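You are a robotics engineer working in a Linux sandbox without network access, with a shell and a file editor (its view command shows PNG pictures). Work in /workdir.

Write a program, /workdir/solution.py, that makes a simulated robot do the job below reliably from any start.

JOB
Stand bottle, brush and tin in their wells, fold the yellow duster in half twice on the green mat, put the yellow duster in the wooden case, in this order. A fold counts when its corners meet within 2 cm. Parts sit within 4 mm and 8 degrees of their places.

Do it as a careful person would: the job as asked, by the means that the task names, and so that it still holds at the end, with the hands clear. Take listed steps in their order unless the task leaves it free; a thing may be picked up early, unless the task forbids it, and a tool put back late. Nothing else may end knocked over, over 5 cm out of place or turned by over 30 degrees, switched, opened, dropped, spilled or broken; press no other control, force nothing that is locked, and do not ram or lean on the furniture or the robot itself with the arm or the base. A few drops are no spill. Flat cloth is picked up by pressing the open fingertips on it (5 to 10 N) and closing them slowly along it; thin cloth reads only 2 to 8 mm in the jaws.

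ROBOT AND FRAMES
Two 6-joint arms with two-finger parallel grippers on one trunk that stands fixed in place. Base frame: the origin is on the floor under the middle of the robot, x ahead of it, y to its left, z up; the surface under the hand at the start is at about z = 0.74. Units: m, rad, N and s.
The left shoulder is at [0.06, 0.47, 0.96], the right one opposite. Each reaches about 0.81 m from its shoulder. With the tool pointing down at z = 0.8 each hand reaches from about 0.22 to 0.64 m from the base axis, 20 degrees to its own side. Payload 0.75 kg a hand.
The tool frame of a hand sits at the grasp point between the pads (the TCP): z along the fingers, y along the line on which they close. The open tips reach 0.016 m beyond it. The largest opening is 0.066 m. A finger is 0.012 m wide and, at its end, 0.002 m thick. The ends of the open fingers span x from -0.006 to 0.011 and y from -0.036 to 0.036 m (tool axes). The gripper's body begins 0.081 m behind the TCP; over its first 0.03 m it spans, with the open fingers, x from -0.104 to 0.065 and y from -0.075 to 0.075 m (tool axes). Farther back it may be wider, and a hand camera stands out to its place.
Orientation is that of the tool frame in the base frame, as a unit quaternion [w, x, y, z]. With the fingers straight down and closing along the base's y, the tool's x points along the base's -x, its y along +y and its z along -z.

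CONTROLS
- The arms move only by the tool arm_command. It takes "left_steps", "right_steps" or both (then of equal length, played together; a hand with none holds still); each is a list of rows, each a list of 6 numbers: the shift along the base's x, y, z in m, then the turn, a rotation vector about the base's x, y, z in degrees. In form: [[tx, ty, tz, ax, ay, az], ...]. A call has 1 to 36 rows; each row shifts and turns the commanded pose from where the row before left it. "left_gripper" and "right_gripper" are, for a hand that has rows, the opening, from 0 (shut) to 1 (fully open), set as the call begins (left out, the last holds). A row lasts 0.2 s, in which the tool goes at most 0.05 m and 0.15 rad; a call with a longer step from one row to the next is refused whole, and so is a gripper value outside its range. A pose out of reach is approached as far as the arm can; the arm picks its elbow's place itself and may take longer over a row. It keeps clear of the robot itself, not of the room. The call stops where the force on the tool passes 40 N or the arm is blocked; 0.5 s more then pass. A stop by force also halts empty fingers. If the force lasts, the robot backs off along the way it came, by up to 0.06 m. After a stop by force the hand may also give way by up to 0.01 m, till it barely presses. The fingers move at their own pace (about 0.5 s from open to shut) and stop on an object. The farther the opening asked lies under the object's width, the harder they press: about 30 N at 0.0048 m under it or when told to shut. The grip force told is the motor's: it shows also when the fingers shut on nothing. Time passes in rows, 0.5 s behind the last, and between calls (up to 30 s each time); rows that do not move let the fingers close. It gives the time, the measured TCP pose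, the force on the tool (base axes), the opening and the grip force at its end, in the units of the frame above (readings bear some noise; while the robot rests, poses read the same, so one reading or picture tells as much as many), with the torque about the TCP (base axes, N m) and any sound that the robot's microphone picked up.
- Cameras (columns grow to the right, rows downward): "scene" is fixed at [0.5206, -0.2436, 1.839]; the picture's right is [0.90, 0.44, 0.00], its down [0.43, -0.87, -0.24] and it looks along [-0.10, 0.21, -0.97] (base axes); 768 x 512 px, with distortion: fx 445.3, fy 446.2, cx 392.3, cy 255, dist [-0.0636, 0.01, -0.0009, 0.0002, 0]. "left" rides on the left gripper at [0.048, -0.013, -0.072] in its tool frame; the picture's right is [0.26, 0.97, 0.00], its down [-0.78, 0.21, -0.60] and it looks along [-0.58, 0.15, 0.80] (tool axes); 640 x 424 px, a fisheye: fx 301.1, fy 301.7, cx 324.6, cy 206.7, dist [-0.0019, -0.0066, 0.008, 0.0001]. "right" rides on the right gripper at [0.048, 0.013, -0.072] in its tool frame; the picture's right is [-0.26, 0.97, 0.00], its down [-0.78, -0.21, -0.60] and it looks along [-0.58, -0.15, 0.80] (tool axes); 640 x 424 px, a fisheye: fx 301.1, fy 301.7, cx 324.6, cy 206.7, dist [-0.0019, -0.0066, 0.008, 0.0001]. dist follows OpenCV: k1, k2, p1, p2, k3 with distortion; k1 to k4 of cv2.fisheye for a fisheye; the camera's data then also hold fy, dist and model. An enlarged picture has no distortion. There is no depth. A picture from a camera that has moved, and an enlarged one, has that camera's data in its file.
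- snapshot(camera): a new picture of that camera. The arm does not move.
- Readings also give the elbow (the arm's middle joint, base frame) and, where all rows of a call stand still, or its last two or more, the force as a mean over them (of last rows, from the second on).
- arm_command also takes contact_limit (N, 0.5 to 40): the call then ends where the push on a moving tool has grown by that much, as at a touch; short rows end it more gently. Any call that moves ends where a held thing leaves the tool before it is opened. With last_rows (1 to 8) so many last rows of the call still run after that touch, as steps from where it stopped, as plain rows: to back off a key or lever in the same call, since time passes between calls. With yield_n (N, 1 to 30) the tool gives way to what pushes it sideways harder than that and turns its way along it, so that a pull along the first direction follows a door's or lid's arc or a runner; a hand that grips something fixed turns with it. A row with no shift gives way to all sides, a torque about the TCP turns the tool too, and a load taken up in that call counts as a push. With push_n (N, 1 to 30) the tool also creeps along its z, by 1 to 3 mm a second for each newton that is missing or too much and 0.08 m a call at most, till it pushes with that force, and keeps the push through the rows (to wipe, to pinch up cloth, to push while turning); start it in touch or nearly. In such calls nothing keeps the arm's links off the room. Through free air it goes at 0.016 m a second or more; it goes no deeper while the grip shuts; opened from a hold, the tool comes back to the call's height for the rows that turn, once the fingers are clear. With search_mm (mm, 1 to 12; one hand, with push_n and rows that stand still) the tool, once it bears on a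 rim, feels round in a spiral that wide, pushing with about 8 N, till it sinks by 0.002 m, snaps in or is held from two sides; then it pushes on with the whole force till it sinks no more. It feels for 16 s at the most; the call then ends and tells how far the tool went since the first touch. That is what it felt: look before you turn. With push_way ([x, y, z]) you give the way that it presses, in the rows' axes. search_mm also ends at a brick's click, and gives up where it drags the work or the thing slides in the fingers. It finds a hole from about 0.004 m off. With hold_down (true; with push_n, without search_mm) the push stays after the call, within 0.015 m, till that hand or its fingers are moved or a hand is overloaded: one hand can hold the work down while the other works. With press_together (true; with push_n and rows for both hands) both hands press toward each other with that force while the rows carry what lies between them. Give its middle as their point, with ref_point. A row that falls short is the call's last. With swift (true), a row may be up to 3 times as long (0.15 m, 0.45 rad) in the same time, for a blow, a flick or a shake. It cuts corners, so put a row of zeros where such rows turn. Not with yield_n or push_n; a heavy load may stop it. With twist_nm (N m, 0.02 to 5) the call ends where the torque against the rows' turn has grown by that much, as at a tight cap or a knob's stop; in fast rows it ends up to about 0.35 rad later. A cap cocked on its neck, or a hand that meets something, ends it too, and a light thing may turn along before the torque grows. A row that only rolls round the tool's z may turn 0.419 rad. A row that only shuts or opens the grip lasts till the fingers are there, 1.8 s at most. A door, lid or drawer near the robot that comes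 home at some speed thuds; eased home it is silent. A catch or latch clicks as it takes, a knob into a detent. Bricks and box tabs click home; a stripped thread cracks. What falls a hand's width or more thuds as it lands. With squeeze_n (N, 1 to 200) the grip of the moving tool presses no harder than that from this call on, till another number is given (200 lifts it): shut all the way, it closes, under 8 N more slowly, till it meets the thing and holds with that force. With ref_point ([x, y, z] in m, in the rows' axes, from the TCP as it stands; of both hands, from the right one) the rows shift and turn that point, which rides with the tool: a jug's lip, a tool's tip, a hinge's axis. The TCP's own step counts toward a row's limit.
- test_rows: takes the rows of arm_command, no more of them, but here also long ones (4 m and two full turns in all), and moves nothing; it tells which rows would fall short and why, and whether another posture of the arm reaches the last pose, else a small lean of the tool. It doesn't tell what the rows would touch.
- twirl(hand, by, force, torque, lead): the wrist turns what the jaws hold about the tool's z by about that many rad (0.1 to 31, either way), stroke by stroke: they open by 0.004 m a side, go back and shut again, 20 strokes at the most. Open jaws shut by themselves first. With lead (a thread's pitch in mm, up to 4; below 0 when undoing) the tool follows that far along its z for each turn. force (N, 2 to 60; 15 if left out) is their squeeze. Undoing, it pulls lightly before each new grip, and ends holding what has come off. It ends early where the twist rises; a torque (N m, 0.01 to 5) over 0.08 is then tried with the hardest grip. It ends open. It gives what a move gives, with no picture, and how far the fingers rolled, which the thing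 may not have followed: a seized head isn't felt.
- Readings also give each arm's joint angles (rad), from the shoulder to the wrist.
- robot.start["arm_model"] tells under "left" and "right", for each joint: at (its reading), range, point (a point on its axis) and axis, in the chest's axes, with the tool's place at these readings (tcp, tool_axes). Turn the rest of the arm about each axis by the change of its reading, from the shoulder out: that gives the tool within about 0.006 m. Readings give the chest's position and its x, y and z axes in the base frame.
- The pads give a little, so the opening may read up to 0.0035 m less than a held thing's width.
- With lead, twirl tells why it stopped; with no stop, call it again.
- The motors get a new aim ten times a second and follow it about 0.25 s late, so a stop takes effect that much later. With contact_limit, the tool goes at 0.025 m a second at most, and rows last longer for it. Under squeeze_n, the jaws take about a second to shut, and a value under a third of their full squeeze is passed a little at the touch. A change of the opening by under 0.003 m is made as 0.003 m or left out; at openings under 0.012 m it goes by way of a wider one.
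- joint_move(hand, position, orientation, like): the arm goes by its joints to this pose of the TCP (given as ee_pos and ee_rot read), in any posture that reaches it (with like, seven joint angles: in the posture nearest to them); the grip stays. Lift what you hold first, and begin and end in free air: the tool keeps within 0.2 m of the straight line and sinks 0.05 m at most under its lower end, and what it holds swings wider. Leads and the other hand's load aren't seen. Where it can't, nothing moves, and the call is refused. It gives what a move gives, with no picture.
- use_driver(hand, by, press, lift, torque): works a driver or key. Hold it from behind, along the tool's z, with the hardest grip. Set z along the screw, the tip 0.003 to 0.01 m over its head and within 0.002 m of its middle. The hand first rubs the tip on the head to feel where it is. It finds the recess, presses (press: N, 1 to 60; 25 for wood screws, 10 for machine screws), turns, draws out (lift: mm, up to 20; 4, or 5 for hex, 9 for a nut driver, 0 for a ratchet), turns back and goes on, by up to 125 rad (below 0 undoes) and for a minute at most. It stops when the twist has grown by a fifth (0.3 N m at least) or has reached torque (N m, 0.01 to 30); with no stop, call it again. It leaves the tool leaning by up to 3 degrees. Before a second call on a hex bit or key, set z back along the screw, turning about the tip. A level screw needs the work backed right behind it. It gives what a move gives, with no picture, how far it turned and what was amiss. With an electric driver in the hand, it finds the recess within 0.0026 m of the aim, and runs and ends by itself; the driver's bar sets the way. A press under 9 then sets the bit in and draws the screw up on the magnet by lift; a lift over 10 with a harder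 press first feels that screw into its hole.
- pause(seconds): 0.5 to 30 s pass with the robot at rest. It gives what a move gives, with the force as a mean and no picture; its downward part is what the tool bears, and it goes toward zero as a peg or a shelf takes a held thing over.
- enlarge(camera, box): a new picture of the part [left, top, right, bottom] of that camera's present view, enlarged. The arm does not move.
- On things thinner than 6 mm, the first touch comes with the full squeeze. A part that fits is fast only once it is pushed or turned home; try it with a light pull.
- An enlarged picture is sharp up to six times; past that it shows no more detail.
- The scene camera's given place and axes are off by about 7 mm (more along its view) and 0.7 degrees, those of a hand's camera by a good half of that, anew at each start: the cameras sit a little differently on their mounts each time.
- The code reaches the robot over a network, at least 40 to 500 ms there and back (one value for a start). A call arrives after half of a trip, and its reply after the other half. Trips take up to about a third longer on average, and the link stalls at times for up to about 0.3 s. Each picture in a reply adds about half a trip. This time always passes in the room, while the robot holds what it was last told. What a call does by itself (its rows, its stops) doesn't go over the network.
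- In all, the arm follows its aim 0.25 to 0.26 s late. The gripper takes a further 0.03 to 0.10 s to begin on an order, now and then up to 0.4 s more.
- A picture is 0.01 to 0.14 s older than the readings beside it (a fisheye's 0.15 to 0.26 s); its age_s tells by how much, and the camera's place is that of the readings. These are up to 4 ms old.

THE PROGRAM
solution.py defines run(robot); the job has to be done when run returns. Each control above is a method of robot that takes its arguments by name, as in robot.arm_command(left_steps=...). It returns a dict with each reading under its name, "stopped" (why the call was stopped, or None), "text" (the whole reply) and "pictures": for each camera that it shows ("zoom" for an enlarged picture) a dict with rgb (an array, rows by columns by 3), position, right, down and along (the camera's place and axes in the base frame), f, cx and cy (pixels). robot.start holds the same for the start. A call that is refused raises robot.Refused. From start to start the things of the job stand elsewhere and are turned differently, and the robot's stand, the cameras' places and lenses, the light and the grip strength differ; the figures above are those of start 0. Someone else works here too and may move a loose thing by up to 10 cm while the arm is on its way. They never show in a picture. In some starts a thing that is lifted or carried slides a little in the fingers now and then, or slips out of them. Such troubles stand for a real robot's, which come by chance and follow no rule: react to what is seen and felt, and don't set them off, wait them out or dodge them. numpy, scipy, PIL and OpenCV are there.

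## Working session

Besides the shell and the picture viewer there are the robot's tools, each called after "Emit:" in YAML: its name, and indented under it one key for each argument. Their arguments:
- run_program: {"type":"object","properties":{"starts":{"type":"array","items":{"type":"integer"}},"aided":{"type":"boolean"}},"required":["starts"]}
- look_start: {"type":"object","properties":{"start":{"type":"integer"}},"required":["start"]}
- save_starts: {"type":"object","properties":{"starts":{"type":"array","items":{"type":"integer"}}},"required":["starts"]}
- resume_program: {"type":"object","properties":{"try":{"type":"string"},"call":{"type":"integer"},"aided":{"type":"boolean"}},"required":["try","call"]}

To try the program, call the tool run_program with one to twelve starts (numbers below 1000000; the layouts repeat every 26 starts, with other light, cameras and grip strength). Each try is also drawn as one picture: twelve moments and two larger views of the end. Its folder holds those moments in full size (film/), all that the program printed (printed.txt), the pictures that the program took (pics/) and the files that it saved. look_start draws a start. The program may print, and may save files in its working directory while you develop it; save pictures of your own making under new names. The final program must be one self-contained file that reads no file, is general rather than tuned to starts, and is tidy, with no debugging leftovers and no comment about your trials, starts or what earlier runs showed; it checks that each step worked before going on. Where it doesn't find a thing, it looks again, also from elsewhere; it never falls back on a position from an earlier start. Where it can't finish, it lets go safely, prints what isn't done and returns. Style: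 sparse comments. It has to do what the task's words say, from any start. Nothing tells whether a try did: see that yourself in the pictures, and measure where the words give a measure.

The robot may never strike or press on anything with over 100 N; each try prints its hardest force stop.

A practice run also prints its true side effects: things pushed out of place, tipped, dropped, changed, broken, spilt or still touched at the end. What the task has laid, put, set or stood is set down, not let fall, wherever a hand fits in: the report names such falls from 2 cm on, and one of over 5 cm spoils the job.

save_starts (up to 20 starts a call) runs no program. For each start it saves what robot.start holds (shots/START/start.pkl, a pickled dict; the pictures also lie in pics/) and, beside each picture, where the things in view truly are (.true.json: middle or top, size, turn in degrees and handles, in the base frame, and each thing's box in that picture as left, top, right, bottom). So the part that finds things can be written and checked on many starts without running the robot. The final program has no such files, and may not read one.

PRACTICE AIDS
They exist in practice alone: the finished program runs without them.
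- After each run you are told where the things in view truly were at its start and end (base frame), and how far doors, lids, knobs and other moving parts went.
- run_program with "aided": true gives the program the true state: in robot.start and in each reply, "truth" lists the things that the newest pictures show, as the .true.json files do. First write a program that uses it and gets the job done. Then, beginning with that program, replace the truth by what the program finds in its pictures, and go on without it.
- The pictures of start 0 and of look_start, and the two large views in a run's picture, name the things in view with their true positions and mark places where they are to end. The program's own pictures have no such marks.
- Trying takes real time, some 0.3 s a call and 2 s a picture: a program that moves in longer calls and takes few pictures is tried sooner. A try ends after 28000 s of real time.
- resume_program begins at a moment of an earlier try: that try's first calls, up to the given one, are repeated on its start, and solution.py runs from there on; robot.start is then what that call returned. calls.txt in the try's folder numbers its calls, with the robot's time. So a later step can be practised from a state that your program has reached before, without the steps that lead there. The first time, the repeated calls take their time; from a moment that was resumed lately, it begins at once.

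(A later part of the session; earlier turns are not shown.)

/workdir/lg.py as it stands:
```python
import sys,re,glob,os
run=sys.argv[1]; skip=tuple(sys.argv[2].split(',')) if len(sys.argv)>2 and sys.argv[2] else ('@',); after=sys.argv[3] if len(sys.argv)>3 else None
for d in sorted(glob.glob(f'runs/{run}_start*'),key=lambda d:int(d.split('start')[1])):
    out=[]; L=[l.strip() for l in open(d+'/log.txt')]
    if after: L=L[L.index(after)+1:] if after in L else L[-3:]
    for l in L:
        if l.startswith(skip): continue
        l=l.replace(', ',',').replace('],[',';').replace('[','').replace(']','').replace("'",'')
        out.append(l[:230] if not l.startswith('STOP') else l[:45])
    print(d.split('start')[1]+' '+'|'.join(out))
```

Emit:
run_program:
  starts: [0,2,3,5,7,10,13,14,16,22,28,29]
  aided: true

```text
start 0: the program ran to its end; ended at 242 s after 126 calls; force stops 0; side effects: none; picture: runs/132_start0/film.png
truly, at the start (base frame, m): fluid bottle middle [0.514, 0.292, 0.782], turned -84.0 degrees; record brush middle [0.303, 0.301, 0.759], turned 68.0 degrees; putty tin middle [0.591, 0.306, 0.757], turned -131.0 degrees; yellow duster middle [0.525, -0.204, 0.74], its own corners [[0.407, -0.043, 0.741], [0.382, -0.331, 0.741], [0.634, -0.359, 0.741], [0.659, -0.071, 0.743]], 100% lying open; green mat top [0.435, -0.03, 0.74], turned 90.0 degrees; wooden case top [0.496, 0.11, 0.745], turned -90.0 degrees; wooden case middle [0.525, 0.11, 0.755], turned -90.0 degrees
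truly, at the end (base frame, m): fluid bottle middle [0.465, 0.648, 0.782], turned 41.0 degrees; record brush middle [0.263, 0.327, 0.759], turned 101.0 degrees; putty tin middle [0.566, 0.542, 0.757], turned 78.0 degrees; yellow duster middle [0.352, 0.521, 0.752], its own corners [[0.404, 0.464, 0.746], [0.419, 0.447, 0.752], [0.422, 0.458, 0.752], [0.402, 0.46, 0.745]], 28% lying open; green mat top [0.435, -0.03, 0.74], turned 90.0 degrees; wooden case top [0.355, 0.53, 0.745], turned -91.0 degrees; wooden case middle [0.384, 0.529, 0.755], turned -91.0 degrees; switch spacer middle [0.475, -0.668, 0.807], turned -90.0 degrees; switch spacer middle [0.475, -0.732, 0.807], turned -90.0 degrees; green wafer middle [0.475, -0.7, 0.795], turned -90.0 degrees; selector base middle [0.475, -0.7, 0.8], turned -90.0 degrees; scrap tray middle [0.49, -0.5, 0.752], turned -90.0 degrees; new wafer middle [0.45, -0.895, 0.765], turned -90.0 degrees

start 2: the program ran to its end; ended at 214 s after 124 calls; force stops 0; side effects: none; picture: runs/132_start2/film.png
truly, at the start (base frame, m): fluid bottle middle [0.62, 0.411, 0.782], turned -1.0 degrees; record brush middle [0.516, 0.405, 0.759], turned -2.0 degrees; putty tin middle [0.314, 0.382, 0.757], turned -145.0 degrees; yellow duster middle [0.555, -0.097, 0.74], its own corners [[0.384, 0.004, 0.741], [0.474, -0.271, 0.741], [0.717, -0.196, 0.741], [0.627, 0.078, 0.743]], 100% lying open; green mat top [0.435, 0.07, 0.74], turned 90.0 degrees; wooden case top [0.496, 0.21, 0.745], turned -90.0 degrees
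truly, at the end (base frame, m): fluid bottle middle [0.621, 0.436, 0.782], turned -38.0 degrees; record brush middle [0.421, 0.642, 0.759], turned -1.0 degrees; putty tin middle [0.245, 0.419, 0.757], turned -31.0 degrees; yellow duster middle [0.361, 0.512, 0.749], its own corners [[0.404, 0.433, 0.751], [0.414, 0.44, 0.755], [0.438, 0.457, 0.746], [0.411, 0.445, 0.746]], 29% lying open; green mat top [0.435, 0.07, 0.74], turned 90.0 degrees; wooden case top [0.367, 0.522, 0.745], turned -91.0 degrees; wooden case middle [0.396, 0.522, 0.755], turned -91.0 degrees; switch spacer middle [0.475, -0.632, 0.807], turned -90.0 degrees; green wafer middle [0.475, -0.6, 0.795], turned -90.0 degrees; switch spacer middle [0.475, -0.568, 0.807], turned -90.0 degrees; switch spacer middle [0.475, -0.632, 0.783], turned -90.0 degrees; switch spacer middle [0.475, -0.568, 0.783], turned -90.0 degrees; selector base middle [0.475, -0.6, 0.8], turned -90.0 degrees; new wafer middle [0.45, -0.795, 0.765], turned -90.0 degrees; scale plate middle [0.545, -0.795, 0.764], turned -90.0 degrees; parking board middle [0.55, -0.795, 0.751], turned -90.0 degrees

start 3: the program ran to its end; ended at 230 s after 129 calls; force stops 2, the hardest at 40 N; side effects: none; picture: runs/132_start3/film.png
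truly, at the start (base frame, m): fluid bottle middle [0.598, 0.371, 0.782], turned 158.0 degrees; record brush middle [0.685, 0.352, 0.759], turned 141.0 degrees; putty tin middle [0.308, 0.308, 0.757], turned 151.0 degrees; yellow duster middle [0.498, -0.175, 0.74], its own corners [[0.372, -0.02, 0.741], [0.362, -0.309, 0.741], [0.615, -0.323, 0.741], [0.625, -0.035, 0.743]], 100% lying open; green mat top [0.435, 0.02, 0.74], turned 90.0 degrees; wooden case top [0.496, 0.16, 0.745], turned -90.0 degrees
truly, at the end (base frame, m): fluid bottle middle [0.584, 0.502, 0.782], turned 38.0 degrees; record brush middle [0.685, 0.352, 0.759], turned 141.0 degrees; putty tin middle [0.357, 0.423, 0.757], turned 160.0 degrees; yellow duster middle [0.354, 0.523, 0.752], its own corners [[0.396, 0.449, 0.747], [0.405, 0.453, 0.748], [0.41, 0.452, 0.748], [0.397, 0.45, 0.746]], 26% lying open; green mat top [0.435, 0.02, 0.74], turned 90.0 degrees; wooden case top [0.373, 0.547, 0.745], turned -96.0 degrees; wooden case middle [0.402, 0.544, 0.755], turned -96.0 degrees; switch spacer middle [0.475, -0.682, 0.807], turned -90.0 degrees; switch spacer middle [0.475, -0.618, 0.807], turned -90.0 degrees; green wafer middle [0.475, -0.65, 0.795], turned -90.0 degrees; switch spacer middle [0.475, -0.618, 0.783], turned -90.0 degrees; selector base middle [0.475, -0.65, 0.8], turned -90.0 degrees; new wafer middle [0.45, -0.845, 0.765], turned -90.0 degrees; scrap tray middle [0.49, -0.45, 0.752], turned -90.0 degrees; scale plate middle [0.545, -0.845, 0.764], turned -90.0 degrees; parking board middle [0.55, -0.845, 0.751], turned -90.0 degrees

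start 5: the program ran to its end; ended at 256 s after 124 calls; force stops 0; side effects: none; picture: runs/132_start5/film.png
truly, at the start (base frame, m): fluid bottle middle [0.699, 0.239, 0.782], turned 128.0 degrees; record brush middle [0.219, 0.2, 0.759], turned -72.0 degrees; putty tin middle [0.565, 0.284, 0.757], turned -22.0 degrees; yellow duster middle [0.568, -0.205, 0.74], its own corners [[0.402, -0.096, 0.741], [0.479, -0.374, 0.741], [0.725, -0.312, 0.741], [0.648, -0.034, 0.743]], 100% lying open; green mat top [0.435, -0.03, 0.74], turned 90.0 degrees; wooden case top [0.496, 0.11, 0.745], turned -90.0 degrees; wooden case middle [0.525, 0.11, 0.755], turned -90.0 degrees
truly, at the end (base frame, m): fluid bottle middle [0.699, 0.239, 0.782], turned 128.0 degrees; record brush middle [0.219, 0.2, 0.759], turned -72.0 degrees; putty tin middle [0.521, 0.643, 0.757], turned 170.0 degrees; yellow duster middle [0.387, 0.518, 0.749], its own corners [[0.454, 0.471, 0.746], [0.461, 0.454, 0.755], [0.466, 0.467, 0.752], [0.449, 0.465, 0.746]], 28% lying open; green mat top [0.435, -0.03, 0.74], turned 90.0 degrees; wooden case top [0.373, 0.521, 0.745], turned -91.0 degrees; wooden case middle [0.402, 0.52, 0.755], turned -91.0 degrees; switch spacer middle [0.475, -0.668, 0.807], turned -90.0 degrees; switch spacer middle [0.475, -0.732, 0.807], turned -90.0 degrees; green wafer middle [0.475, -0.7, 0.795], turned -90.0 degrees; selector base middle [0.475, -0.7, 0.8], turned -90.0 degrees; scrap tray middle [0.49, -0.5, 0.752], turned -90.0 degrees; new wafer middle [0.45, -0.895, 0.765], turned -90.0 degrees; scale plate middle [0.545, -0.895, 0.764], turned -90.0 degrees

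start 7: the program ran to its end; ended at 215 s after 125 calls; force stops 0; side effects: none; picture: runs/132_start7/film.png
truly, at the start (base frame, m): fluid bottle middle [0.598, 0.258, 0.782], turned -57.0 degrees; record brush middle [0.428, 0.308, 0.759], turned -35.0 degrees; putty tin middle [0.57, 0.319, 0.757], turned -83.0 degrees; yellow duster middle [0.516, -0.206, 0.74], its own corners [[0.422, -0.03, 0.741], [0.356, -0.311, 0.741], [0.602, -0.375, 0.741], [0.668, -0.093, 0.743]], 100% lying open; green mat top [0.435, -0.03, 0.74], turned 90.0 degrees; wooden case top [0.496, 0.11, 0.745], turned -90.0 degrees; wooden case middle [0.525, 0.11, 0.755], turned -90.0 degrees
truly, at the end (base frame, m): fluid bottle middle [0.583, 0.495, 0.782], turned 86.0 degrees; record brush middle [0.322, 0.646, 0.759], turned -1.0 degrees; putty tin middle [0.519, 0.646, 0.757], turned 151.0 degrees; yellow duster middle [0.363, 0.519, 0.748], its own corners [[0.408, 0.432, 0.752], [0.403, 0.435, 0.762], [0.421, 0.462, 0.754], [0.406, 0.446, 0.746]], 28% lying open; green mat top [0.435, -0.03, 0.74], turned 90.0 degrees; wooden case top [0.366, 0.525, 0.745], turned -91.0 degrees; wooden case middle [0.395, 0.524, 0.755], turned -91.0 degrees; switch spacer middle [0.475, -0.668, 0.807], turned -90.0 degrees; switch spacer middle [0.475, -0.732, 0.807], turned -90.0 degrees; green wafer middle [0.475, -0.7, 0.795], turned -90.0 degrees; switch spacer middle [0.475, -0.668, 0.783], turned -90.0 degrees; selector base middle [0.475, -0.7, 0.8], turned -90.0 degrees; scrap tray middle [0.49, -0.5, 0.752], turned -90.0 degrees; new wafer middle [0.45, -0.895, 0.765], turned -90.0 degrees

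start 10: the program ran to its end; ended at 220 s after 125 calls; force stops 1, the hardest at 40 N; side effects: none; picture: runs/132_start10/film.png
truly, at the start (base frame, m): fluid bottle middle [0.644, 0.43, 0.782], turned 54.0 degrees; record brush middle [0.479, 0.422, 0.759], turned 15.0 degrees; putty tin middle [0.575, 0.385, 0.757], turned -39.0 degrees; yellow duster middle [0.55, -0.104, 0.74], its own corners [[0.44, 0.063, 0.741], [0.401, -0.224, 0.741], [0.651, -0.264, 0.741], [0.691, 0.022, 0.743]], 100% lying open; green mat top [0.435, 0.07, 0.74], turned 90.0 degrees; wooden case top [0.496, 0.21, 0.745], turned -90.0 degrees; wooden case middle [0.525, 0.21, 0.755], turned -90.0 degrees
truly, at the end (base frame, m): fluid bottle middle [0.644, 0.43, 0.782], turned 54.0 degrees; record brush middle [0.404, 0.65, 0.759], turned -22.0 degrees; putty tin middle [0.535, 0.635, 0.757], turned 163.0 degrees; yellow duster middle [0.371, 0.517, 0.751], its own corners [[0.421, 0.446, 0.75], [0.43, 0.451, 0.75], [0.435, 0.452, 0.75], [0.416, 0.446, 0.746]], 27% lying open; green mat top [0.435, 0.07, 0.74], turned 90.0 degrees; wooden case top [0.373, 0.514, 0.745], turned -92.0 degrees; wooden case middle [0.402, 0.514, 0.755], turned -92.0 degrees; switch spacer middle [0.475, -0.632, 0.807], turned -90.0 degrees; green wafer middle [0.475, -0.6, 0.795], turned -90.0 degrees; switch spacer middle [0.475, -0.568, 0.807], turned -90.0 degrees; switch spacer middle [0.475, -0.568, 0.783], turned -90.0 degrees; new wafer middle [0.45, -0.795, 0.765], turned -90.0 degrees; selector base middle [0.475, -0.6, 0.8], turned -90.0 degrees; scale plate middle [0.545, -0.795, 0.764], turned -90.0 degrees; parking board middle [0.55, -0.795, 0.751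], turned -90.0 degrees

start 13: the program ran to its end; ended at 265 s after 124 calls; force stops 0; side effects: none; picture: runs/132_start13/film.png
truly, at the start (base frame, m): fluid bottle middle [0.661, 0.303, 0.782], turned -94.0 degrees; record brush middle [0.467, 0.367, 0.759], turned -27.0 degrees; putty tin middle [0.346, 0.286, 0.757], turned -169.0 degrees; yellow duster middle [0.499, -0.167, 0.74], its own corners [[0.367, -0.018, 0.741], [0.369, -0.307, 0.741], [0.622, -0.31, 0.741], [0.62, -0.021, 0.743]], 100% lying open; green mat top [0.435, 0.02, 0.74], turned 90.0 degrees; wooden case top [0.496, 0.16, 0.745], turned -90.0 degrees; wooden case middle [0.525, 0.16, 0.755], turned -90.0 degrees
truly, at the end (base frame, m): fluid bottle middle [0.661, 0.303, 0.782], turned -94.0 degrees; record brush middle [0.384, 0.659, 0.759], turned -22.0 degrees; putty tin middle [0.277, 0.323, 0.757], turned -58.0 degrees; yellow duster middle [0.365, 0.508, 0.749], its own corners [[0.402, 0.417, 0.747], [0.413, 0.426, 0.753], [0.415, 0.443, 0.752], [0.408, 0.432, 0.746]], 29% lying open; green mat top [0.435, 0.02, 0.74], turned 90.0 degrees; wooden case top [0.37, 0.516, 0.745], turned -91.0 degrees; wooden case middle [0.399, 0.515, 0.755], turned -91.0 degrees; switch spacer middle [0.475, -0.682, 0.807], turned -90.0 degrees; switch spacer middle [0.475, -0.618, 0.807], turned -90.0 degrees; green wafer middle [0.475, -0.65, 0.795], turned -90.0 degrees; switch spacer middle [0.475, -0.618, 0.783], turned -90.0 degrees; selector base middle [0.475, -0.65, 0.8], turned -90.0 degrees; new wafer middle [0.45, -0.845, 0.765], turned -90.0 degrees; scrap tray middle [0.49, -0.45, 0.752], turned -90.0 degrees; scale plate middle [0.545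, -0.845, 0.764], turned -90.0 degrees; parking board middle [0.55, -0.845, 0.751], turned -90.0 degrees

start 14: the program ran to its end; ended at 235 s after 127 calls; force stops 1, the hardest at 40 N; side effects: none; picture: runs/132_start14/film.png
truly, at the start (base frame, m): fluid bottle middle [0.555, 0.272, 0.782], turned -86.0 degrees; record brush middle [0.319, 0.129, 0.759], turned -114.0 degrees; putty tin middle [0.406, 0.213, 0.757], turned -65.0 degrees; yellow duster middle [0.464, -0.269, 0.74], its own corners [[0.341, -0.111, 0.741], [0.325, -0.4, 0.741], [0.578, -0.42, 0.741], [0.594, -0.132, 0.743]], 100% lying open; green mat top [0.435, -0.08, 0.74], turned 90.0 degrees; wooden case top [0.496, 0.06, 0.745], turned -90.0 degrees; wooden case middle [0.525, 0.06, 0.755], turned -90.0 degrees
truly, at the end (base frame, m): fluid bottle middle [0.517, 0.639, 0.782], turned 79.0 degrees; record brush middle [0.228, 0.259, 0.759], turned -100.0 degrees; putty tin middle [0.349, 0.654, 0.757], turned 146.0 degrees; yellow duster middle [0.368, 0.502, 0.75], its own corners [[0.408, 0.421, 0.759], [0.425, 0.43, 0.758], [0.452, 0.461, 0.746], [0.409, 0.433, 0.746]], 31% lying open; green mat top [0.435, -0.08, 0.74], turned 90.0 degrees; wooden case top [0.374, 0.521, 0.745], turned -91.0 degrees; wooden case middle [0.403, 0.521, 0.755], turned -91.0 degrees; switch spacer middle [0.475, -0.718, 0.807], turned -90.0 degrees; green wafer middle [0.475, -0.75, 0.795], turned -90.0 degrees; switch spacer middle [0.475, -0.718, 0.783], turned -90.0 degrees; switch spacer middle [0.475, -0.782, 0.807], turned -90.0 degrees; selector base middle [0.475, -0.75, 0.8], turned -90.0 degrees; scrap tray middle [0.49, -0.55, 0.752], turned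 -90.0 degrees; new wafer middle [0.45, -0.945, 0.765], turned -90.0 degrees

start 16: the program ran to its end; ended at 202 s after 125 calls; force stops 1, the hardest at 40 N; side effects: none; picture: runs/132_start16/film.png
truly, at the start (base frame, m): fluid bottle middle [0.301, 0.289, 0.782], turned -12.0 degrees; record brush middle [0.623, 0.305, 0.759], turned -163.0 degrees; putty tin middle [0.323, 0.181, 0.757], turned 95.0 degrees; yellow duster middle [0.532, -0.204, 0.74], its own corners [[0.409, -0.048, 0.741], [0.394, -0.337, 0.741], [0.647, -0.355, 0.741], [0.662, -0.067, 0.743]], 100% lying open; green mat top [0.435, -0.03, 0.74], turned 90.0 degrees; wooden case top [0.496, 0.11, 0.745], turned -90.0 degrees; wooden case middle [0.525, 0.11, 0.755], turned -90.0 degrees
truly, at the end (base frame, m): fluid bottle middle [0.334, 0.38, 0.782], turned -98.0 degrees; record brush middle [0.616, 0.426, 0.759], turned 123.0 degrees; putty tin middle [0.35, 0.587, 0.757], turned 120.0 degrees; yellow duster middle [0.36, 0.523, 0.75], its own corners [[0.399, 0.448, 0.743], [0.415, 0.451, 0.742], [0.422, 0.463, 0.748], [0.398, 0.455, 0.741]], 24% lying open; green mat top [0.435, -0.03, 0.74], turned 90.0 degrees; wooden case top [0.436, 0.696, 0.745], turned -121.0 degrees; wooden case middle [0.461, 0.682, 0.755], turned -121.0 degrees; switch spacer middle [0.475, -0.668, 0.807], turned -90.0 degrees; switch spacer middle [0.475, -0.732, 0.807], turned -90.0 degrees; green wafer middle [0.475, -0.7, 0.795], turned -90.0 degrees; switch spacer middle [0.475, -0.668, 0.783], turned -90.0 degrees; selector base middle [0.475, -0.7, 0.8], turned -90.0 degrees; new wafer middle [0.45, -0.895, 0.765], turned -90.0 degrees; scrap tray middle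 [0.49, -0.5, 0.752], turned -90.0 degrees; scale plate middle [0.545, -0.895, 0.764], turned -90.0 degrees

start 22: the program ran to its end; ended at 208 s after 125 calls; force stops 0; side effects: none; picture: runs/132_start22/film.png
truly, at the start (base frame, m): fluid bottle middle [0.701, 0.239, 0.782], turned -169.0 degrees; record brush middle [0.372, 0.361, 0.759], turned 133.0 degrees; putty tin middle [0.455, 0.34, 0.757], turned 44.0 degrees; yellow duster middle [0.549, -0.145, 0.74], its own corners [[0.435, 0.018, 0.741], [0.403, -0.27, 0.741], [0.655, -0.303, 0.741], [0.686, -0.015, 0.743]], 100% lying open; green mat top [0.435, 0.02, 0.74], turned 90.0 degrees; wooden case top [0.496, 0.16, 0.745], turned -90.0 degrees; wooden case middle [0.525, 0.16, 0.755], turned -90.0 degrees
truly, at the end (base frame, m): fluid bottle middle [0.701, 0.239, 0.782], turned -169.0 degrees; record brush middle [0.256, 0.587, 0.759], turned -100.0 degrees; putty tin middle [0.367, 0.664, 0.757], turned 10.0 degrees; yellow duster middle [0.366, 0.519, 0.751], its own corners [[0.41, 0.445, 0.748], [0.385, 0.446, 0.757], [0.41, 0.452, 0.747], [0.417, 0.441, 0.746]], 27% lying open; green mat top [0.435, 0.02, 0.74], turned 90.0 degrees; wooden case top [0.376, 0.518, 0.745], turned -91.0 degrees; wooden case middle [0.405, 0.517, 0.755], turned -91.0 degrees; switch spacer middle [0.475, -0.682, 0.807], turned -90.0 degrees; switch spacer middle [0.475, -0.618, 0.807], turned -90.0 degrees; green wafer middle [0.475, -0.65, 0.795], turned -90.0 degrees; switch spacer middle [0.475, -0.618, 0.783], turned -90.0 degrees; selector base middle [0.475, -0.65, 0.8], turned -90.0 degrees; new wafer middle [0.45, -0.845, 0.765], turned -90.0 degrees; scrap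 tray middle [0.49, -0.45, 0.752], turned -90.0 degrees; scale plate middle [0.545, -0.845, 0.764], turned -90.0 degrees; parking board middle [0.55, -0.845, 0.751], turned -90.0 degrees

start 28: the program ran to its end; ended at 209 s after 127 calls; force stops 1, the hardest at 40 N; side effects: none; picture: runs/132_start28/film.png
truly, at the start (base frame, m): fluid bottle middle [0.62, 0.411, 0.782], turned -1.0 degrees; record brush middle [0.516, 0.405, 0.759], turned -2.0 degrees; putty tin middle [0.314, 0.382, 0.757], turned -145.0 degrees; yellow duster middle [0.555, -0.097, 0.74], its own corners [[0.384, 0.004, 0.741], [0.474, -0.27, 0.741], [0.717, -0.196, 0.741], [0.627, 0.078, 0.743]], 100% lying open; green mat top [0.435, 0.07, 0.74], turned 90.0 degrees; wooden case top [0.496, 0.21, 0.745], turned -90.0 degrees; wooden case middle [0.525, 0.21, 0.755], turned -90.0 degrees
truly, at the end (base frame, m): fluid bottle middle [0.62, 0.438, 0.782], turned -39.0 degrees; record brush middle [0.418, 0.642, 0.759], turned 1.0 degrees; putty tin middle [0.246, 0.419, 0.757], turned -32.0 degrees; yellow duster middle [0.362, 0.526, 0.75], its own corners [[0.403, 0.451, 0.75], [0.429, 0.459, 0.75], [0.424, 0.456, 0.749], [0.412, 0.463, 0.746]], 27% lying open; green mat top [0.435, 0.07, 0.74], turned 90.0 degrees; wooden case top [0.366, 0.522, 0.745], turned -89.0 degrees; wooden case middle [0.395, 0.522, 0.755], turned -89.0 degrees; switch spacer middle [0.475, -0.632, 0.807], turned -90.0 degrees; green wafer middle [0.475, -0.6, 0.795], turned -90.0 degrees; switch spacer middle [0.475, -0.568, 0.807], turned -90.0 degrees; switch spacer middle [0.475, -0.632, 0.783], turned -90.0 degrees; switch spacer middle [0.475, -0.568, 0.783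], turned -90.0 degrees; selector base middle [0.475, -0.6, 0.8], turned -90.0 degrees; new wafer middle [0.45, -0.795, 0.765], turned -90.0 degrees; scale plate middle [0.545, -0.795, 0.764], turned -90.0 degrees; parking board middle [0.55, -0.795, 0.751], turned -90.0 degrees

start 29: the program ran to its end; ended at 217 s after 127 calls; force stops 1, the hardest at 40 N; side effects: none; picture: runs/132_start29/film.png
truly, at the start (base frame, m): fluid bottle middle [0.598, 0.371, 0.782], turned 158.0 degrees; record brush middle [0.685, 0.352, 0.759], turned 141.0 degrees; putty tin middle [0.308, 0.308, 0.757], turned 151.0 degrees; yellow duster middle [0.498, -0.175, 0.74], its own corners [[0.372, -0.02, 0.741], [0.362, -0.309, 0.741], [0.615, -0.323, 0.741], [0.625, -0.035, 0.743]], 100% lying open; green mat top [0.435, 0.02, 0.74], turned 90.0 degrees; wooden case top [0.496, 0.16, 0.745], turned -90.0 degrees
truly, at the end (base frame, m): fluid bottle middle [0.584, 0.506, 0.782], turned 36.0 degrees; record brush middle [0.685, 0.352, 0.759], turned 141.0 degrees; putty tin middle [0.314, 0.541, 0.76], turned -115.0 degrees; yellow duster middle [0.365, 0.524, 0.761], its own corners [[0.408, 0.451, 0.741], [0.414, 0.454, 0.746], [0.439, 0.477, 0.741], [0.41, 0.462, 0.741]], 26% lying open; green mat top [0.435, 0.02, 0.74], turned 90.0 degrees; wooden case top [0.398, 0.641, 0.745], turned -113.0 degrees; wooden case middle [0.425, 0.629, 0.755], turned -113.0 degrees; switch spacer middle [0.475, -0.682, 0.807], turned -90.0 degrees; switch spacer middle [0.475, -0.618, 0.807], turned -90.0 degrees; green wafer middle [0.475, -0.65, 0.795], turned -90.0 degrees; switch spacer middle [0.475, -0.618, 0.783], turned -90.0 degrees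; selector base middle [0.475, -0.65, 0.8], turned -90.0 degrees; new wafer middle [0.45, -0.845, 0.765], turned -90.0 degrees; scrap tray middle [0.49, -0.45, 0.752], turned -90.0 degrees; scale plate middle [0.545, -0.845, 0.764], turned -90.0 degrees; parking board middle [0.55, -0.845, 0.751], turned -90.0 degrees
```

```bash
cd /workdir && python3 lg.py 132 'land,astride,blunt,dep,G ,pin,off,at ,survey,case,wall,duster,scoop,STOP,below,up2,in case,size,e1,shift,tips,spread' ; grep -h '^wall' runs/132_start*/log.txt | head -30
```

```text
0 V 0|AL -3,-1,1;20,10,2;18,8,3 max 26/26|MAT -3,-1,1;20,9,2;18,8,3 max 26/26|shut3 2.4|shut -3,-1,1;15,10,6;12,10,7 max 22/22|low -2,-1,1;16,10,7;11,11,8 max 21/22|turn -2,-1,2;17,10,8;9,12,9 max 21/22|rise -1,-1,1;17,10,7;9,12,9 max 21/22|laid -4,2,0;12,16,7;2,20,6 max 21/22|AL -4,2,1;13,17,7;1,20,7 max 23/23
2 V 0.035|AL 10,-6,1;5,4,5;11,6,6 max 13/14|MAT 11,-6,1;5,4,5;11,6,6 max 13/14|shut3 2.1|shut 11,-6,2;6,5,5;5,10,6 max 17/17|low 10,-7,3;2,4,7;-8,19,4 max 32/32|turn 11,-6,3;3,5,7;-9,22,1 max 35/35|rise 12,-7,3;3,4,8;-11,22,0 max 37/37|laid 12,-7,5;5,3,9;-12,27,0 max 42/42|AL 12,-7,5;5,3,9;-13,27,0 max 42/42
3 V 0.035|AL 2,-4,0;1,-1,5;2,-5,5 max 5/7|MAT 2,-4,0;1,-1,5;2,-5,5 max 5/7|shut3 7.6|shut 3,-4,0;-2,-1,5;-1,-3,5 max 6/8|low 2,-5,0;-3,0,4;-1,-2,4 max 8/9|turn 3,-5,0;-2,1,3;0,0,4 max 8/8|rise 5,-4,0;-1,1,4;0,1,5 max 8/9|laid 1,-1,1;-3,8,2;-2,14,2 max 15/15|AL 1,-1,1;-3,8,2;-2,13,2 max 14/14
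5 V 0|AL -8,6,0;15,14,5;12,14,4 max 24/25|MAT -8,6,0;16,13,5;12,13,4 max 24/25|shut3 2.2|shut -5,5,0;17,10,7;11,13,3 max 22/23|low -5,5,0;15,10,8;4,16,5 max 21/22|turn -5,5,0;14,11,8;2,17,6 max 20/22|rise -6,4,0;13,13,7;1,17,6 max 21/22|laid -7,5,0;11,12,9;-2,17,7 max 19/21|AL -6,5,0;11,12,9;-2,17,6 max 18/20
7 V 0.035|AL 8,5,4;7,-4,16;0,-12,6 max 19/19|MAT 8,5,4;7,-3,16;1,-12,6 max 19/19|shut3 1.8|shut 10,4,4;10,-3,14;-2,-8,9 max 17/18|low 12,2,4;10,-4,14;-10,0,11 max 22/23|turn 12,2,4;10,-5,15;-13,8,10 max 26/26|rise 12,2,4;10,-5,15;-13,6,10 max 25/26|laid 14,2,6;11,-3,16;-17,15,8 max 34/34|AL 14,2,6;11,-3,16;-16,15,8 max 33/33
10 V 0.035|AL 3,-1,0;7,3,6;2,8,6 max 9/11|MAT 3,-2,0;7,3,6;2,8,6 max 9/11|shut3 8.0|shut 3,-1,2;3,4,6;-1,9,7 max 10/11|low 5,-1,2;2,6,6;-4,14,6 max 17/18|turn 3,1,2;0,8,5;-3,15,6 max 15/16|rise 2,1,1;-1,9,5;-3,14,5 max 15/16|laid 0,5,4;-5,14,4;-6,19,4 max 20/20|AL 0,5,4;-5,14,4;-6,19,4 max 20/20
13 V 0|AL 12,-1,1;4,6,6;-3,2,6 max 16/17|MAT 12,-1,1;4,6,6;-3,2,6 max 16/17|shut3 2.1|shut 15,-1,0;7,5,7;-2,0,6 max 17/18|low 16,-4,0;8,3,8;-3,-1,6 max 19/20|turn 15,-6,0;7,3,8;-6,1,6 max 22/23|rise 16,-5,0;7,4,7;-6,1,6 max 23/23|laid 15,-5,1;6,5,8;-11,7,6 max 29/29|AL 15,-6,1;6,5,7;-11,7,6 max 29/29
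14 V 0.035|AL 14,-3,5;1,11,11;-1,1,6 max 19/20|MAT 14,-3,5;1,11,11;-1,1,6 max 19/20|shut3 1.6|shut 14,-3,5;0,12,8;-16,15,9 max 35/35|low 15,-2,5;1,13,9;-19,21,6 max 41/41|turn 15,1,5;-1,14,10;-26,25,1 max 48/48|rise 16,1,5;-1,14,10;-26,25,2 max 48/48|laid 12,-1,14;2,16,12;-28,44,0 max 61/62|AL 12,-1,13;3,16,12;-29,42,0 max 59/61
16 V 0.035|AL 0,-1,2;8,5,14;8,-6,7 max 12/17|MAT 0,-1,2;8,5,14;8,-6,7 max 12/17|shut3 3.2|shut 1,-1,4;4,6,15;4,-3,8 max 9/17|low 3,-1,3;2,13,9;-3,9,8 max 15/16|turn 3,-2,3;1,15,7;-4,13,8 max 16/17|rise 5,0,1;-2,16,3;-8,18,17 max 23/28|laid 6,1,2;4,17,1;-7,24,7 max 27/27|AL 7,1,2;4,17,1;-8,24,7 max 27/28
22 V 0|AL -6,-2,1;8,-28,8;1,-25,1 max 29/30|MAT -6,-2,1;7,-28,8;0,-25,1 max 29/30|shut3 2.9|shut -5,-4,1;7,-31,9;-1,-18,1 max 32/33|low -4,-5,1;4,-32,9;-3,-19,3 max 33/34|turn -4,-5,1;0,-31,10;-9,-16,4 max 31/33|rise -3,-5,1;-1,-31,10;-9,-16,3 max 31/33|laid -4,-6,3;-6,-31,11;-12,-7,1 max 32/33|AL -4,-7,2;-4,-32,11;-11,-7,1 max 32/34
28 V 0.035|AL 12,-10,0;15,15,3;22,3,0 max 24/25|MAT 12,-10,0;16,14,3;22,2,0 max 24/25|shut3 2.9|shut 11,-11,0;11,15,3;15,4,0 max 26/26|low 10,-12,2;8,15,3;11,6,2 max 27/27|turn 10,-12,2;9,16,4;12,7,2 max 27/27|rise 11,-12,2;5,15,5;9,9,3 max 28/28|laid 11,-9,4;4,17,4;7,12,3 max 27/27|AL 12,-9,4;4,17,4;7,12,3 max 27/27
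29 V 0.035|AL 6,-2,2;2,3,7;4,0,6 max 7/8|MAT 6,-2,2;2,3,7;4,0,6 max 7/8|shut3 1.7|shut 8,-2,1;3,4,5;-2,5,5 max 12/13|low 8,-3,2;4,4,7;-11,17,4 max 29/29|turn 7,-3,2;4,5,7;-11,20,4 max 30/30|rise 7,-3,2;3,4,7;-12,19,4 max 30/30|laid 11,-2,0;8,4,5;-15,30,0 max 41/41|AL 11,-2,0;8,4,5;-15,29,0 max 40/40
wall 0.80 [1, 0, 0] [-36, 102]
wall [[-2, 2, 0], [1, 17, 24], [0, 19, 15]] max 19/29
wall 0.80 [0, 1, -2] [-36, 102]
wall [[0, 5, 4], [-4, 14, 5], [-6, 18, 5]] max 19/20
wall 0.79 [1, 0, -1] [-36, 102]
wall [[7, -2, 15], [4, 8, 9], [-2, 8, -4]] max 13/23
wall 0.81 [0, 0, 0] [-20, 102]
wall [[6, 1, 18], [-5, 16, 8], [-17, 38, -24]] max 43/60
wall 0.81 [1, 0, -2] [-20, 102]
wall [[6, 2, 2], [5, 18, 1], [-8, 24, 7]] max 27/27
wall 0.81 [0, 1, -1] [-36, 102]
wall [[2, -5, 22], [-5, 6, 21], [-12, 28, 0]] max 35/42
wall 0.84 [0, 0, -1] [-36, 102]
wall [[-2, -5, -3], [-1, -33, -1], [-5, -5, -8]] max 33/33
wall 0.80 [0, 0, -1] [-36, 102]
wall [[11, -10, 4], [5, 16, 5], [8, 11, 4]] max 26/26
wall 0.81 [1, 0, -1] [-36, 102]
wall [[8, -2, 2], [4, 4, 7], [-12, 20, 3]] max 30/30
wall 0.80 [0, 0, -1] [-36, 102]
wall [[0, -1, 2], [1, 6, -2], [3, 11, 0]] max 12/13
wall 0.82 [2, -1, 0] [-20, 102]
wall [[-6, 5, 1], [9, 14, 10], [-3, 15, 16]] max 17/22
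wall 0.79 [1, 1, -1] [-20, 102]
wall [[1, 4, 17], [-3, -4, 22], [-10, 13, -5]] max 19/33
```

```bash
cd /workdir && diff old/127/f_cloth.py src/f_cloth.py | head -150; cat v3.py; cat dev.py | head -90
```

```text
19a20,24
> def largest(mask):
>     labels = cv2.connectedComponents(mask.astype(np.uint8))[1]
>     return mask & (labels == np.bincount(labels.ravel(), labels.ravel() > 0).argmax())
> 
> 
119a125,154
> def stacked_tips(pic, corner):
>     """The top layer's tip and the two outermost tips of the stack, in the frame of its open corner, or None."""
>     grid = np.mgrid[-190:90, -190:90, 0:1][..., 0].transpose(1, 2, 0) * 0.0005
>     pixels = pic.project(corner @ grid)
>     red, warm, light = tones(sample(pic.rgb, pixels)).transpose(2, 0, 1)
>     seen = pic.holds(pixels) & (sample(pic.hidden, pixels) == 0) & (light > 2.8)
>     if seen.mean() < 0.4:
>         return None
>     yellow = cv2.GaussianBlur(warm - red.clip(0), (0, 0), 1)
>     low, high = np.percentile(yellow[seen], [25, 85])
>     cloth = largest(opened(seen & (yellow > (low + high) / 2), 3))
>     inner = ~grown(~cloth, 7)
>     if high - low < 0.15 or inner.mean() < 0.1:
>         return None
> 
>     def blurred(across, along):
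>         sums = [cv2.GaussianBlur(np.float32(image * inner), (0, 0), across, sigmaY=along) for image in (light, 1)]
>         return sums[0] / (sums[1] + 1e-6)
> 
>     lines = np.maximum(abs(blurred(1.5, 5) - blurred(3.5, 5)), abs(blurred(5, 1.5) - blurred(5, 3.5)))
>     marks = seen & ~cloth | inner & (lines > max(4.5 * np.median(lines[inner]), 0.004))
>     wedge = cv2.fillPoly(np.zeros((111, 111), np.float32), [np.int32([[110, 110], [0, 85], [85, 0]])], 1)
>     top = cloth & (cv2.filter2D(np.float32(marks), -1, wedge, anchor=(110, 110), borderType=cv2.BORDER_CONSTANT) < 6)
>     stacked_tips.dbg = sample(pic.rgb, pixels), marks, top  #dev
>     sharp = cloth & ~grown(~seen, 21) & (cv2.GaussianBlur(np.float32(cloth), (0, 0), 4) < 0.45)
>     if not (top.any() and sharp.any()):
>         return None
>     return np.array([grid[mask][(grid[mask] @ flat(way)).argmax()] for mask, way in ((top, 1.15), (sharp, 0.2), (sharp, 1.37))])
> 
> 
272c307
<         goals = {rig.left: below[rig.left] + across * 0.001 + flat(yaw) * 0.003,
---
>         goals = {rig.left: below[rig.left] - across * 0.001 + flat(yaw) * 0.002,
280a316
>         rig.play({arm: [arm.q] * 3 for arm in goals}, grips={arm: FULL_OPEN for arm in goals})
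364a401
>         self.align(Pose(target + UP * 0.004, rot_z(heading(s))))
431c468
<         rig, arm, width = self.rig, self.rig.left, 0.033
---
>         rig, arm, width = self.rig, self.rig.left, 0.035
434c471
<         for depth in (0.02, 0.022, 0.018):
---
>         for depth in (0.022, 0.024, 0.02):
439c476
<             rig.land({arm: self.clamp(point + UP * width * 0.17, inward, width)}, {arm: 0.003})
---
>             rig.land({arm: self.clamp(point + UP * width * 0.15, inward, width, 0.15)}, {arm: 0.003})
447,450c484
<                 arm.follow([self.clamp(point - inward * 0.005 + UP * 0.02, inward),
<                             self.clamp(point - inward * 0.03 + UP * 0.045, inward, 0, 0.45)], 0.01, free=False, holding=True)
<                 if arm.width > 0.0005:
<                     return
---
>                 return point, heading(inward)
456,462c490,508
<         rig, arm = self.rig, self.rig.left
<         self.take_stack(edge, inward)
<         rig.where = [.45, .3, TABLE]  #dev
<         way, middle = case.R[:, 1], case @ [-0.037, 0, 0]
<         route = [(-0.22, 0.05, 0.45), (-0.12, 0.06, 0.45), (0.0, 0.06, 0.45), (0.045, 0.045, 0.35), (0.056, 0.016, 0.2)]
<         arm.follow([self.clamp(middle + way * ahead + UP * high, -way, 0, lean) for ahead, high, lean in route], 0.015,
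<                    holding=True, rest=1)
---
>         rig, arm, aside = self.rig, self.rig.left, self.aside
>         trail = np.arctan2(-aside, 0.06)
>         start, yaw = self.take_stack(edge + np.cross(UP, inward) * aside, inward)
>         G(rig, 'shut', heading(inward))  #dev
>         end, way = case @ [aside - 0.034, 0.056, 0], flat(case.yaw + np.pi / 2 + trail)
>         behind = start + flat(heading(inward) + trail) * 0.08
>         skew, route = yaw - heading(inward) - trail, []
>         guides = np.array([start, start + (start - behind) * 1.2, end - way * 0.36, end - way * 0.23])
>         for t in np.linspace(0, 1, 25)[1:]:
>             route.append(([(1 - t) ** 3, 3 * t * (1 - t) ** 2, 3 * t * t * (1 - t), t ** 3] @ guides, 0.012))
>         route += [(end - way * back, np.interp(back, [0, 0.012, 0.035, 0.18, 0.22], [0.016, 0.03, 0.04, 0.04, 0.012]))
>                   for back in np.arange(0.22, -0.001, -0.01)]
>         poses = []
>         for point, high in route:
>             behind = point + unit(behind - point) * 0.08
>             poses.append(self.clamp(point + UP * high, flat(heading(behind - point) + skew), 0, self.lean))
>         for tag, i, j in [('low', 0, 4), ('turn', 4, 24), ('rise', 24, 30), ('wall', 30, 43), ('laid', 43, 47)]:
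>             arm.follow(poses[i:j], 0.015, free=i > 0, holding=True, rest=1)
>             G(rig, tag, poses[j - 1].yaw + np.pi / 2 - skew - trail, tag)  #dev
467c513
<         gaps(rig, 'CASE', heading(-way), ALL)  #dev
---
>         return self.align(case @ Pose([0.03, -0.06, FLOOR + 0.004], rot_z(-np.pi / 2)))
469,476c515,521
<     def swivel(self, corner, out, by):
<         """Turn the top layers about the far corner with a fingertip."""
<         rig, arm, way = self.rig, self.rig.left, np.cross(UP, out)
<         pose = arm.reach(corner - out * 0.045 - way * by / 2 + UP * 0.004, tool_axes(heading(out)))
<         rig.travel({arm: pose + UP * 0.07}, grips={arm: 0})
<         rig.land({arm: pose}, {arm: 0.0015})
<         goal = arm.tip + way * by * 0.85
<         for _ in range(4):
---
>     def push(self, point, by, yaw):
>         """Slide the top layers along with the fingertips."""
>         rig, arm, width = self.rig, self.rig.left, 0.014
>         pose = arm.reach(point, tool_axes(yaw), width)
>         rig.land({arm: pose}, {arm: 0.0012}, {arm: width})
>         goal = arm.tip + by
>         for _ in range(3):
478c523
<             if norm(left) > 0.0015:
---
>             if norm(left) > 0.002:
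480,481c525,551
<         print('swiv', mm(arm.tip - goal, heading(out)), '%.0f' % arm.reading('force')[2])  #dev
<         rig.lift([arm], 0.07)
---
>         rig.lift([arm], 0.03)
> 
>     def align(self, corner):
>         """Bring the top tip over the others at the open corner. Returns how far the tips are seen to lie apart."""
>         rig, arm, inward = self.rig, self.rig.left, corner.yaw - 3 * EIGHTH
>         spread = np.inf
>         for pushes_left in range(0, -1, -1):
>             rig.travel({arm: arm.reach(corner @ [-0.03, -0.03, 0.06], tool_axes(inward, -0.25))}, grips={arm: FULL_OPEN}, rest=1)
>             pic = arm.look()
>             tips = stacked_tips(pic, corner)
>             rig.where = corner.p; gaps(rig, 'AL', corner.yaw, ALL); self.n = getattr(self, 'n', 0) + 1; keep(pic, f'al{self.n}', true=getattr(rig, 'true', 0), corner=(corner.p, corner.R))  #dev
>             if tips is None:
>                 print('tips None')  #dev
>                 corner = corner + corner.R @ [-0.01, -0.01, 0]
>                 continue
>             top, spread = tips[0], norm(tips[:, None] - tips).max()
>             print('tips', mm(top)[:2], mm(tips[1] - top)[:2], mm(tips[2] - top)[:2])  #dev
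>             if spread < 0.013 or not pushes_left:
>                 break
>             far, near = sorted(tips[1:] - top, key=norm, reverse=True)
>             by = far - unit(far) * 0.007 if norm(near) < 0.006 else (far + near) / 2 * 0.75
>             if norm(by) < 0.005:
>                 break
>             by *= min(1, 0.022 / norm(by))
>             self.push(corner @ (top - [0.027, 0.027, 0.003]), corner.R @ by, inward)
>             corner = corner + corner.R @ (top + by)
>         return spread
490,491c560,562
<     labels = cv2.connectedComponents((yellow & (points[..., 0] < INSERT_X)).astype(np.uint8))[1]
exec(open('base.py').read())
import sys
def show(p,k,corner,label):
    t=stacked_tips(p,corner)
    if t is None: print(label,'None'); return np.zeros((280,280,3),np.uint8)
    rgb,marks,top=stacked_tips.dbg; im=rgb.copy(); im[marks]=im[marks]*[.8,.7,1]; im[top]=im[top]*[.85,1,1]
    im=np.ascontiguousarray(im.transpose(1,0,2)[::-1]); px=lambda q:(int(q[0]/.0005+190),int(279-(q[1]/.0005+190)))
    for q,c in zip(t,[(255,0,0),(0,0,255),(0,0,255)]): cv2.circle(im,px(q),4,c,1)
    k=corner.inv()@k; P,Q=[k[(k[:,:2]@flat(a)[:2]).argmax()] for a in (.35,1.22)]
    e=np.r_[(t[1]-t[0])[:2],(t[2]-t[0])[:2]]*1e3; tr=np.r_[(P-k[2])[:2],(Q-k[2])[:2]]*1e3
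    cv2.putText(im,label,(3,14),0,.5,(255,255,255),1); cv2.putText(im,'%d,%d %d,%d'%tuple(e.round()),(3,252),0,.55,(0,0,0),1); cv2.putText(im,'%d,%d %d,%d'%tuple(tr.round()),(3,272),0,.55,(0,0,160),1)
    show.err.append(np.abs(e-tr).max()); return im
show.err=[]
if __name__=='__main__':
  ims=[]
  for f in sorted(glob.glob('runs/127_*/case[01].pkl'))+sorted(glob.glob('runs/127_*/mat.pkl'))[:10]:
    p,d=fetch(f); k=d['true']; yaw=Pose(*d['case']).yaw-np.pi/2 if 'case' in d else .62
    if getattr(p,'hidden',None) is None: p.hidden=np.zeros(p.rgb.shape[:2],np.uint8)
    ims.append(show(p,k,Pose(at_height(k.mean(0),TABLE+(.009 if 'case' in d else .004)),rot_z(yaw)),f[14:-4]))
  sheet(ims,8,200); print(np.round(show.err))
import os, builtins
def print(*a,**k):
    if '/runs/' in os.getcwd():
        with open('log.txt','a') as f: builtins.print(*a,file=f)
    else: builtins.print(*a,**k)
START=int(os.getcwd().split('start')[-1]) if '/runs/' in os.getcwd() else 0
np.set_printoptions(precision=3,suppress=True,linewidth=200)
import pickle, json
def dump(tag,arm,goal=None):
    r=arm.pose; s=''
    if goal is not None: g=goal.gap(r); s=f'err {np.round(g[:3]*1e3,1)} {np.round(np.degrees(g[3:]),1)}'
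    print(tag,arm.side[0],'t',arm.rig.state['t'],r.p.round(4),s,'F',arm.reading('force'),'w',arm.width,arm.rig.state['stopped'] or '')
def thing(r,name,key='centre'):
    return next((t for t in r['truth'] if t['name']==name and key in t),None)
def cube(c,r):
    return np.array(c)+np.array([[a,b,d] for a in(-1,1) for b in(-1,1) for d in(-1,1)])*r
def load(path):
    p=json.load(open(path+'.json')); p['rgb']=cv2.imread(path+'.png')[...,::-1].copy(); return Picture(p)
def save_state(rig,case,name='state.pkl',**more):
    o=rig.overview
    pickle.dump(dict(arms=[(a.offsets,a.mount_error,a.mount.p,a.mount.R) for a in rig.arms],case=(case.p,case.R),view=(o.pose.p,o.pose.R),start=rig.robot.start,**more),open(name,'wb'))
def restore(robot,path):
    d=pickle.load(open(path,'rb')); now=robot.start; robot.start=d['start']; rig=Rig(robot); robot.start=now
    rig.state=robot.pause(seconds=.5)
    for a,(o,m,p,R) in zip(rig.arms,d['arms']):
        a.offsets,a.mount_error,a.mount=o,m,Pose(p,R); a.resync()
    rig.overview.pose=Pose(*d['view'])
    return rig,Pose(*d['case']),d
def surveyed(robot):
    rig=Rig(robot); rig.park(); f=f'/workdir/cache/{START}.pkl'
    if os.path.exists(f):
        d=pickle.load(open(f,'rb'))
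        for a,(o,m,p,R) in zip(rig.arms,d['arms']):
            a.q=a.q+o-a.offsets; a.offsets,a.mount_error=o,m
        rig.overview.pose=Pose(*d['view']); return rig,Pose(*d['case'])
    sv=Survey(rig,find_case(rig)); sv.run(); save_state(rig,sv.case); return rig,sv.case
def true_corners(rig):
    if 'truth' not in rig.robot.start: rig.true=np.zeros((4,3)); return rig.true
    t=thing(rig.robot.enlarge(camera='scene',box=rig.overview.box(cube(getattr(rig,'where',[.42,.05,TABLE]),[.25,.35,0]))),'yellow duster'); rig.true=np.array(t['own_corners']) if t and 'own_corners' in t else np.zeros((4,3)); return rig.true
def mm(v,yaw=0): return (np.asarray(v)@rot_z(yaw)*1e3).round().astype(int).tolist()
def gaps(rig,tag,yaw,pairs):
    if 'truth' not in rig.robot.start: return
    k=true_corners(rig); d=k[:,None]-k; open('marks.txt','a').write(f'{tag.split()[0]}:{rig.robot.n} '); print(tag,[mm(k[i]-k[j],yaw) for i,j in pairs],*(['max %.0f/%.0f'%(norm(d[...,:2]).max()*1e3,norm(d).max()*1e3)] if len(pairs)>2 else []))
def keep(pic,name,**more):
    pickle.dump(dict(pic=pic.__dict__|dict(rgb=pic.rgb,pose=(pic.pose.p,pic.pose.R),told=None,tool=(pic.tool.p,pic.tool.R) if getattr(pic,'tool',None) else None),**more),open(name+'.pkl','wb'))
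def fetch(path):
    d=pickle.load(open(path,'rb')); p=Picture.__new__(Picture); p.__dict__.update(d['pic']); p.pose=p.told=Pose(*p.pose); p.tool=p.tool and Pose(*p.tool); return p,d
NAMES=dict(bottle='fluid bottle',brush='record brush',tin='putty tin',case='wooden case')
def tcase(r):
    t=thing(r,'wooden case','top')
    if t: R=rot_z(np.radians(t['yaw']+90)); return Pose(np.array(t['top'])+R@[.029,0,-.005],R)
def tpose(t,name):
    return Pose(np.array(t['centre'])-UP*t['size'][2]/2,rot_z(np.radians(t['yaw']+90*(name=='case'))))
def check(b,part):
    if 'truth' not in b.rig.robot.start: return ''
    r=b.rig.robot.snapshot(camera='left')
    t,c=thing(r,NAMES[part.name]),tcase(r)
    return 'T%s/%d'%(mm((c@part.well).p-tpose(t,part.name).p),t['tilt']) if t and c else 'T?'
ALL=[(0,3),(1,3),(2,3)]
def cloth_ready(robot):
    rig,case=surveyed(robot); b=Bench(rig,case); b.parts=[]; b.see_case=lambda guess=None: b.set_case(guess or b.case)
    b.slide(Pose([.40,.52,TABLE])); del b.see_case
    return rig,b
```

```bash
cd /workdir && sed -n 278,318p src/f_cloth.py; python3 lg.py 132 'land,astride,blunt,dep,G ,pin,off,at ,survey,case,wall,duster,scoop,STOP,below,up2,in case,size,shut,low,turn,rise,laid,AL,V ,spread'
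```

```text
                width = norm(below[rig.left] - below[rig.right])
                print('below', ahead, aside, round(np.degrees(yaw)), round((width - self.width) * 1e3))  #dev
                return below if -0.03 < width - self.width < 0.012 else None
        print('below?')  #dev
        return None

    def first_fold(self, corners, yaw):
        """Hang the duster from its near corners, lay its lower half down, and bring the held corners back over it."""
        rig = self.rig
        drop = norm(corners[2:].mean(0) - corners[:2].mean(0)) - 1.5 * self.DEPTH
        a, b = self.take_hem(corners[:2], yaw)
        middle = (a + b) / 2
        hem, u, hang = self.HEM, flat(self.YAW), UP * (drop + 0.035)
        self.carry_hem([(middle + UP * 0.025, yaw)], 0.008, free=False)
        self.carry_hem([(middle + drop * (0.25 * flat(yaw) + 0.6 * UP), yaw),
                        ((middle + hem) / 2 + drop * 0.15 * flat(yaw) + hang, (yaw + self.YAW) / 2)])
        for _ in range(4):
            self.carry_hem([(hem - u * 0.08 + hang, self.YAW)], rest=5)
            route = [(-0.06, drop + 0.005), (-0.03, drop - 0.012), (0.01, drop - 0.022), (0.09, drop - 0.05),
                     (0.135, 0.11), (0.135, 0.09)]
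            self.carry_hem([(hem + u * ahead + UP * high, self.YAW) for ahead, high in route], 0.02)
            below = self.lower_corners(hem + u * 0.04, self.YAW)
            if below:
                break
            self.carry_hem([(hem + u * 0.08 + UP * 0.12, self.YAW), (hem + u * 0.06 + hang, self.YAW)])
        else:
            raise Trouble("the duster would not lie smooth")
        middle, across = (below[rig.left] + below[rig.right]) / 2, unit(below[rig.left] - below[rig.right])
        yaw = heading(across) - np.pi / 2
        goals = {rig.left: below[rig.left] - across * 0.001 + flat(yaw) * 0.002,
                 rig.right: below[rig.right] - across * 0.006 - flat(yaw) * 0.001}
        self.carry_hem([(middle + flat(yaw) * 0.01 + UP * 0.035, yaw), (middle + UP * 0.018, yaw)], 0.012)
        rig.settle({arm: self.holding(arm, k + UP * 0.014, yaw) for arm, k in goals.items()})
        rig.move({arm: [self.holding(arm, k + UP * 0.006, yaw)] for arm, k in goals.items()}, 0.006)
        print('off', [mm(a.pose.p - self.holding(a, k + UP * 0.006, yaw).p, yaw) for a, k in goals.items()])  #dev
        rig.play({arm: [arm.q] * 4 for arm in goals}, grips={arm: 0.034 for arm in goals})
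        rig.move({arm: [arm.aim - flat(yaw - arm.sign * EIGHTH) * 0.004 + UP * 0.02, arm.aim + UP * 0.06] for arm in goals},
                 0.01, False)
        rig.play({arm: [arm.q] * 3 for arm in goals}, grips={arm: FULL_OPEN for arm in goals})
        gaps(rig, 'e1', yaw, [(0, 3), (1, 2)])  #dev
        return middle + flat(yaw) * drop / 4, yaw
0 e1 14,-11,4;0,7,1|shift -10,6|tips 22,7 1,-1 0,0|MAT -3,-1,1;20,9,2;18,8,3 max 26/26|tips 8,10 11,-3 0,0
2 e1 5,2,8;6,14,3|shift -7,4|tips 10,-2 5,0 5,0|MAT 11,-6,1;5,4,5;11,6,6 max 13/14|tips 6,10 26,-34 0,0
3 e1 10,-3,11;-1,10,4|shift -15,8|tips 4,-8 -1,3 -2,5|MAT 2,-4,0;1,-1,5;2,-5,5 max 5/7|tips 8,-14 1,-1 1,0
5 e1 -2,-11,4;8,1,5|shift -13,8|tips 12,11 6,-1 5,0|MAT -8,6,0;16,13,5;12,13,4 max 24/25|tips -7,28 47,-107 0,5
7 e1 -5,-9,13;6,5,2|shift -6,4|tips -29,-3 38,4 38,4|MAT 8,5,4;7,-3,16;1,-12,6 max 19/19|tips 0,-2 30,-12 0,0
10 e1 0,-7,9;5,7,1|shift -11,5|tips 4,6 5,-6 0,0|MAT 3,-2,0;7,3,6;2,8,6 max 9/11|tips 0,3 6,-14 0,0
13 e1 9,1,3;3,10,2|shift -14,8|tips -4,0 15,-5 7,2|MAT 12,-1,1;4,6,6;-3,2,6 max 16/17|tips 18,-14 25,-14 14,-2
14 e1 6,-1,10;10,10,1|shift -8,5|tips -2,-3 15,-4 4,10|MAT 14,-3,5;1,11,11;-1,1,6 max 19/20|tips -2,17 36,-24 0,2
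16 e1 3,-9,18;2,9,3|shift -7,4|tips 10,-8 0,13 0,13|MAT 0,-1,2;8,5,14;8,-6,7 max 12/17|tips -7,-9 12,-6 0,0
22 e1 6,-12,1;15,3,2|shift -12,8|tips -36,-2 46,-30 36,0|MAT -6,-2,1;7,-28,8;0,-25,1 max 29/30|tips -23,-12 40,-6 38,-6
28 e1 12,5,3;-4,19,3|shift -14,8|tips 21,0 0,0 -7,11|MAT 12,-10,0;16,14,3;22,2,0 max 24/25|tips 5,-2 2,-4 0,1
29 e1 6,-2,7;9,5,4|shift -7,3|tips 5,0 2,-4 -2,2|MAT 6,-2,2;2,3,7;4,0,6 max 7/8|tips -13,10 24,-29 0,0
```

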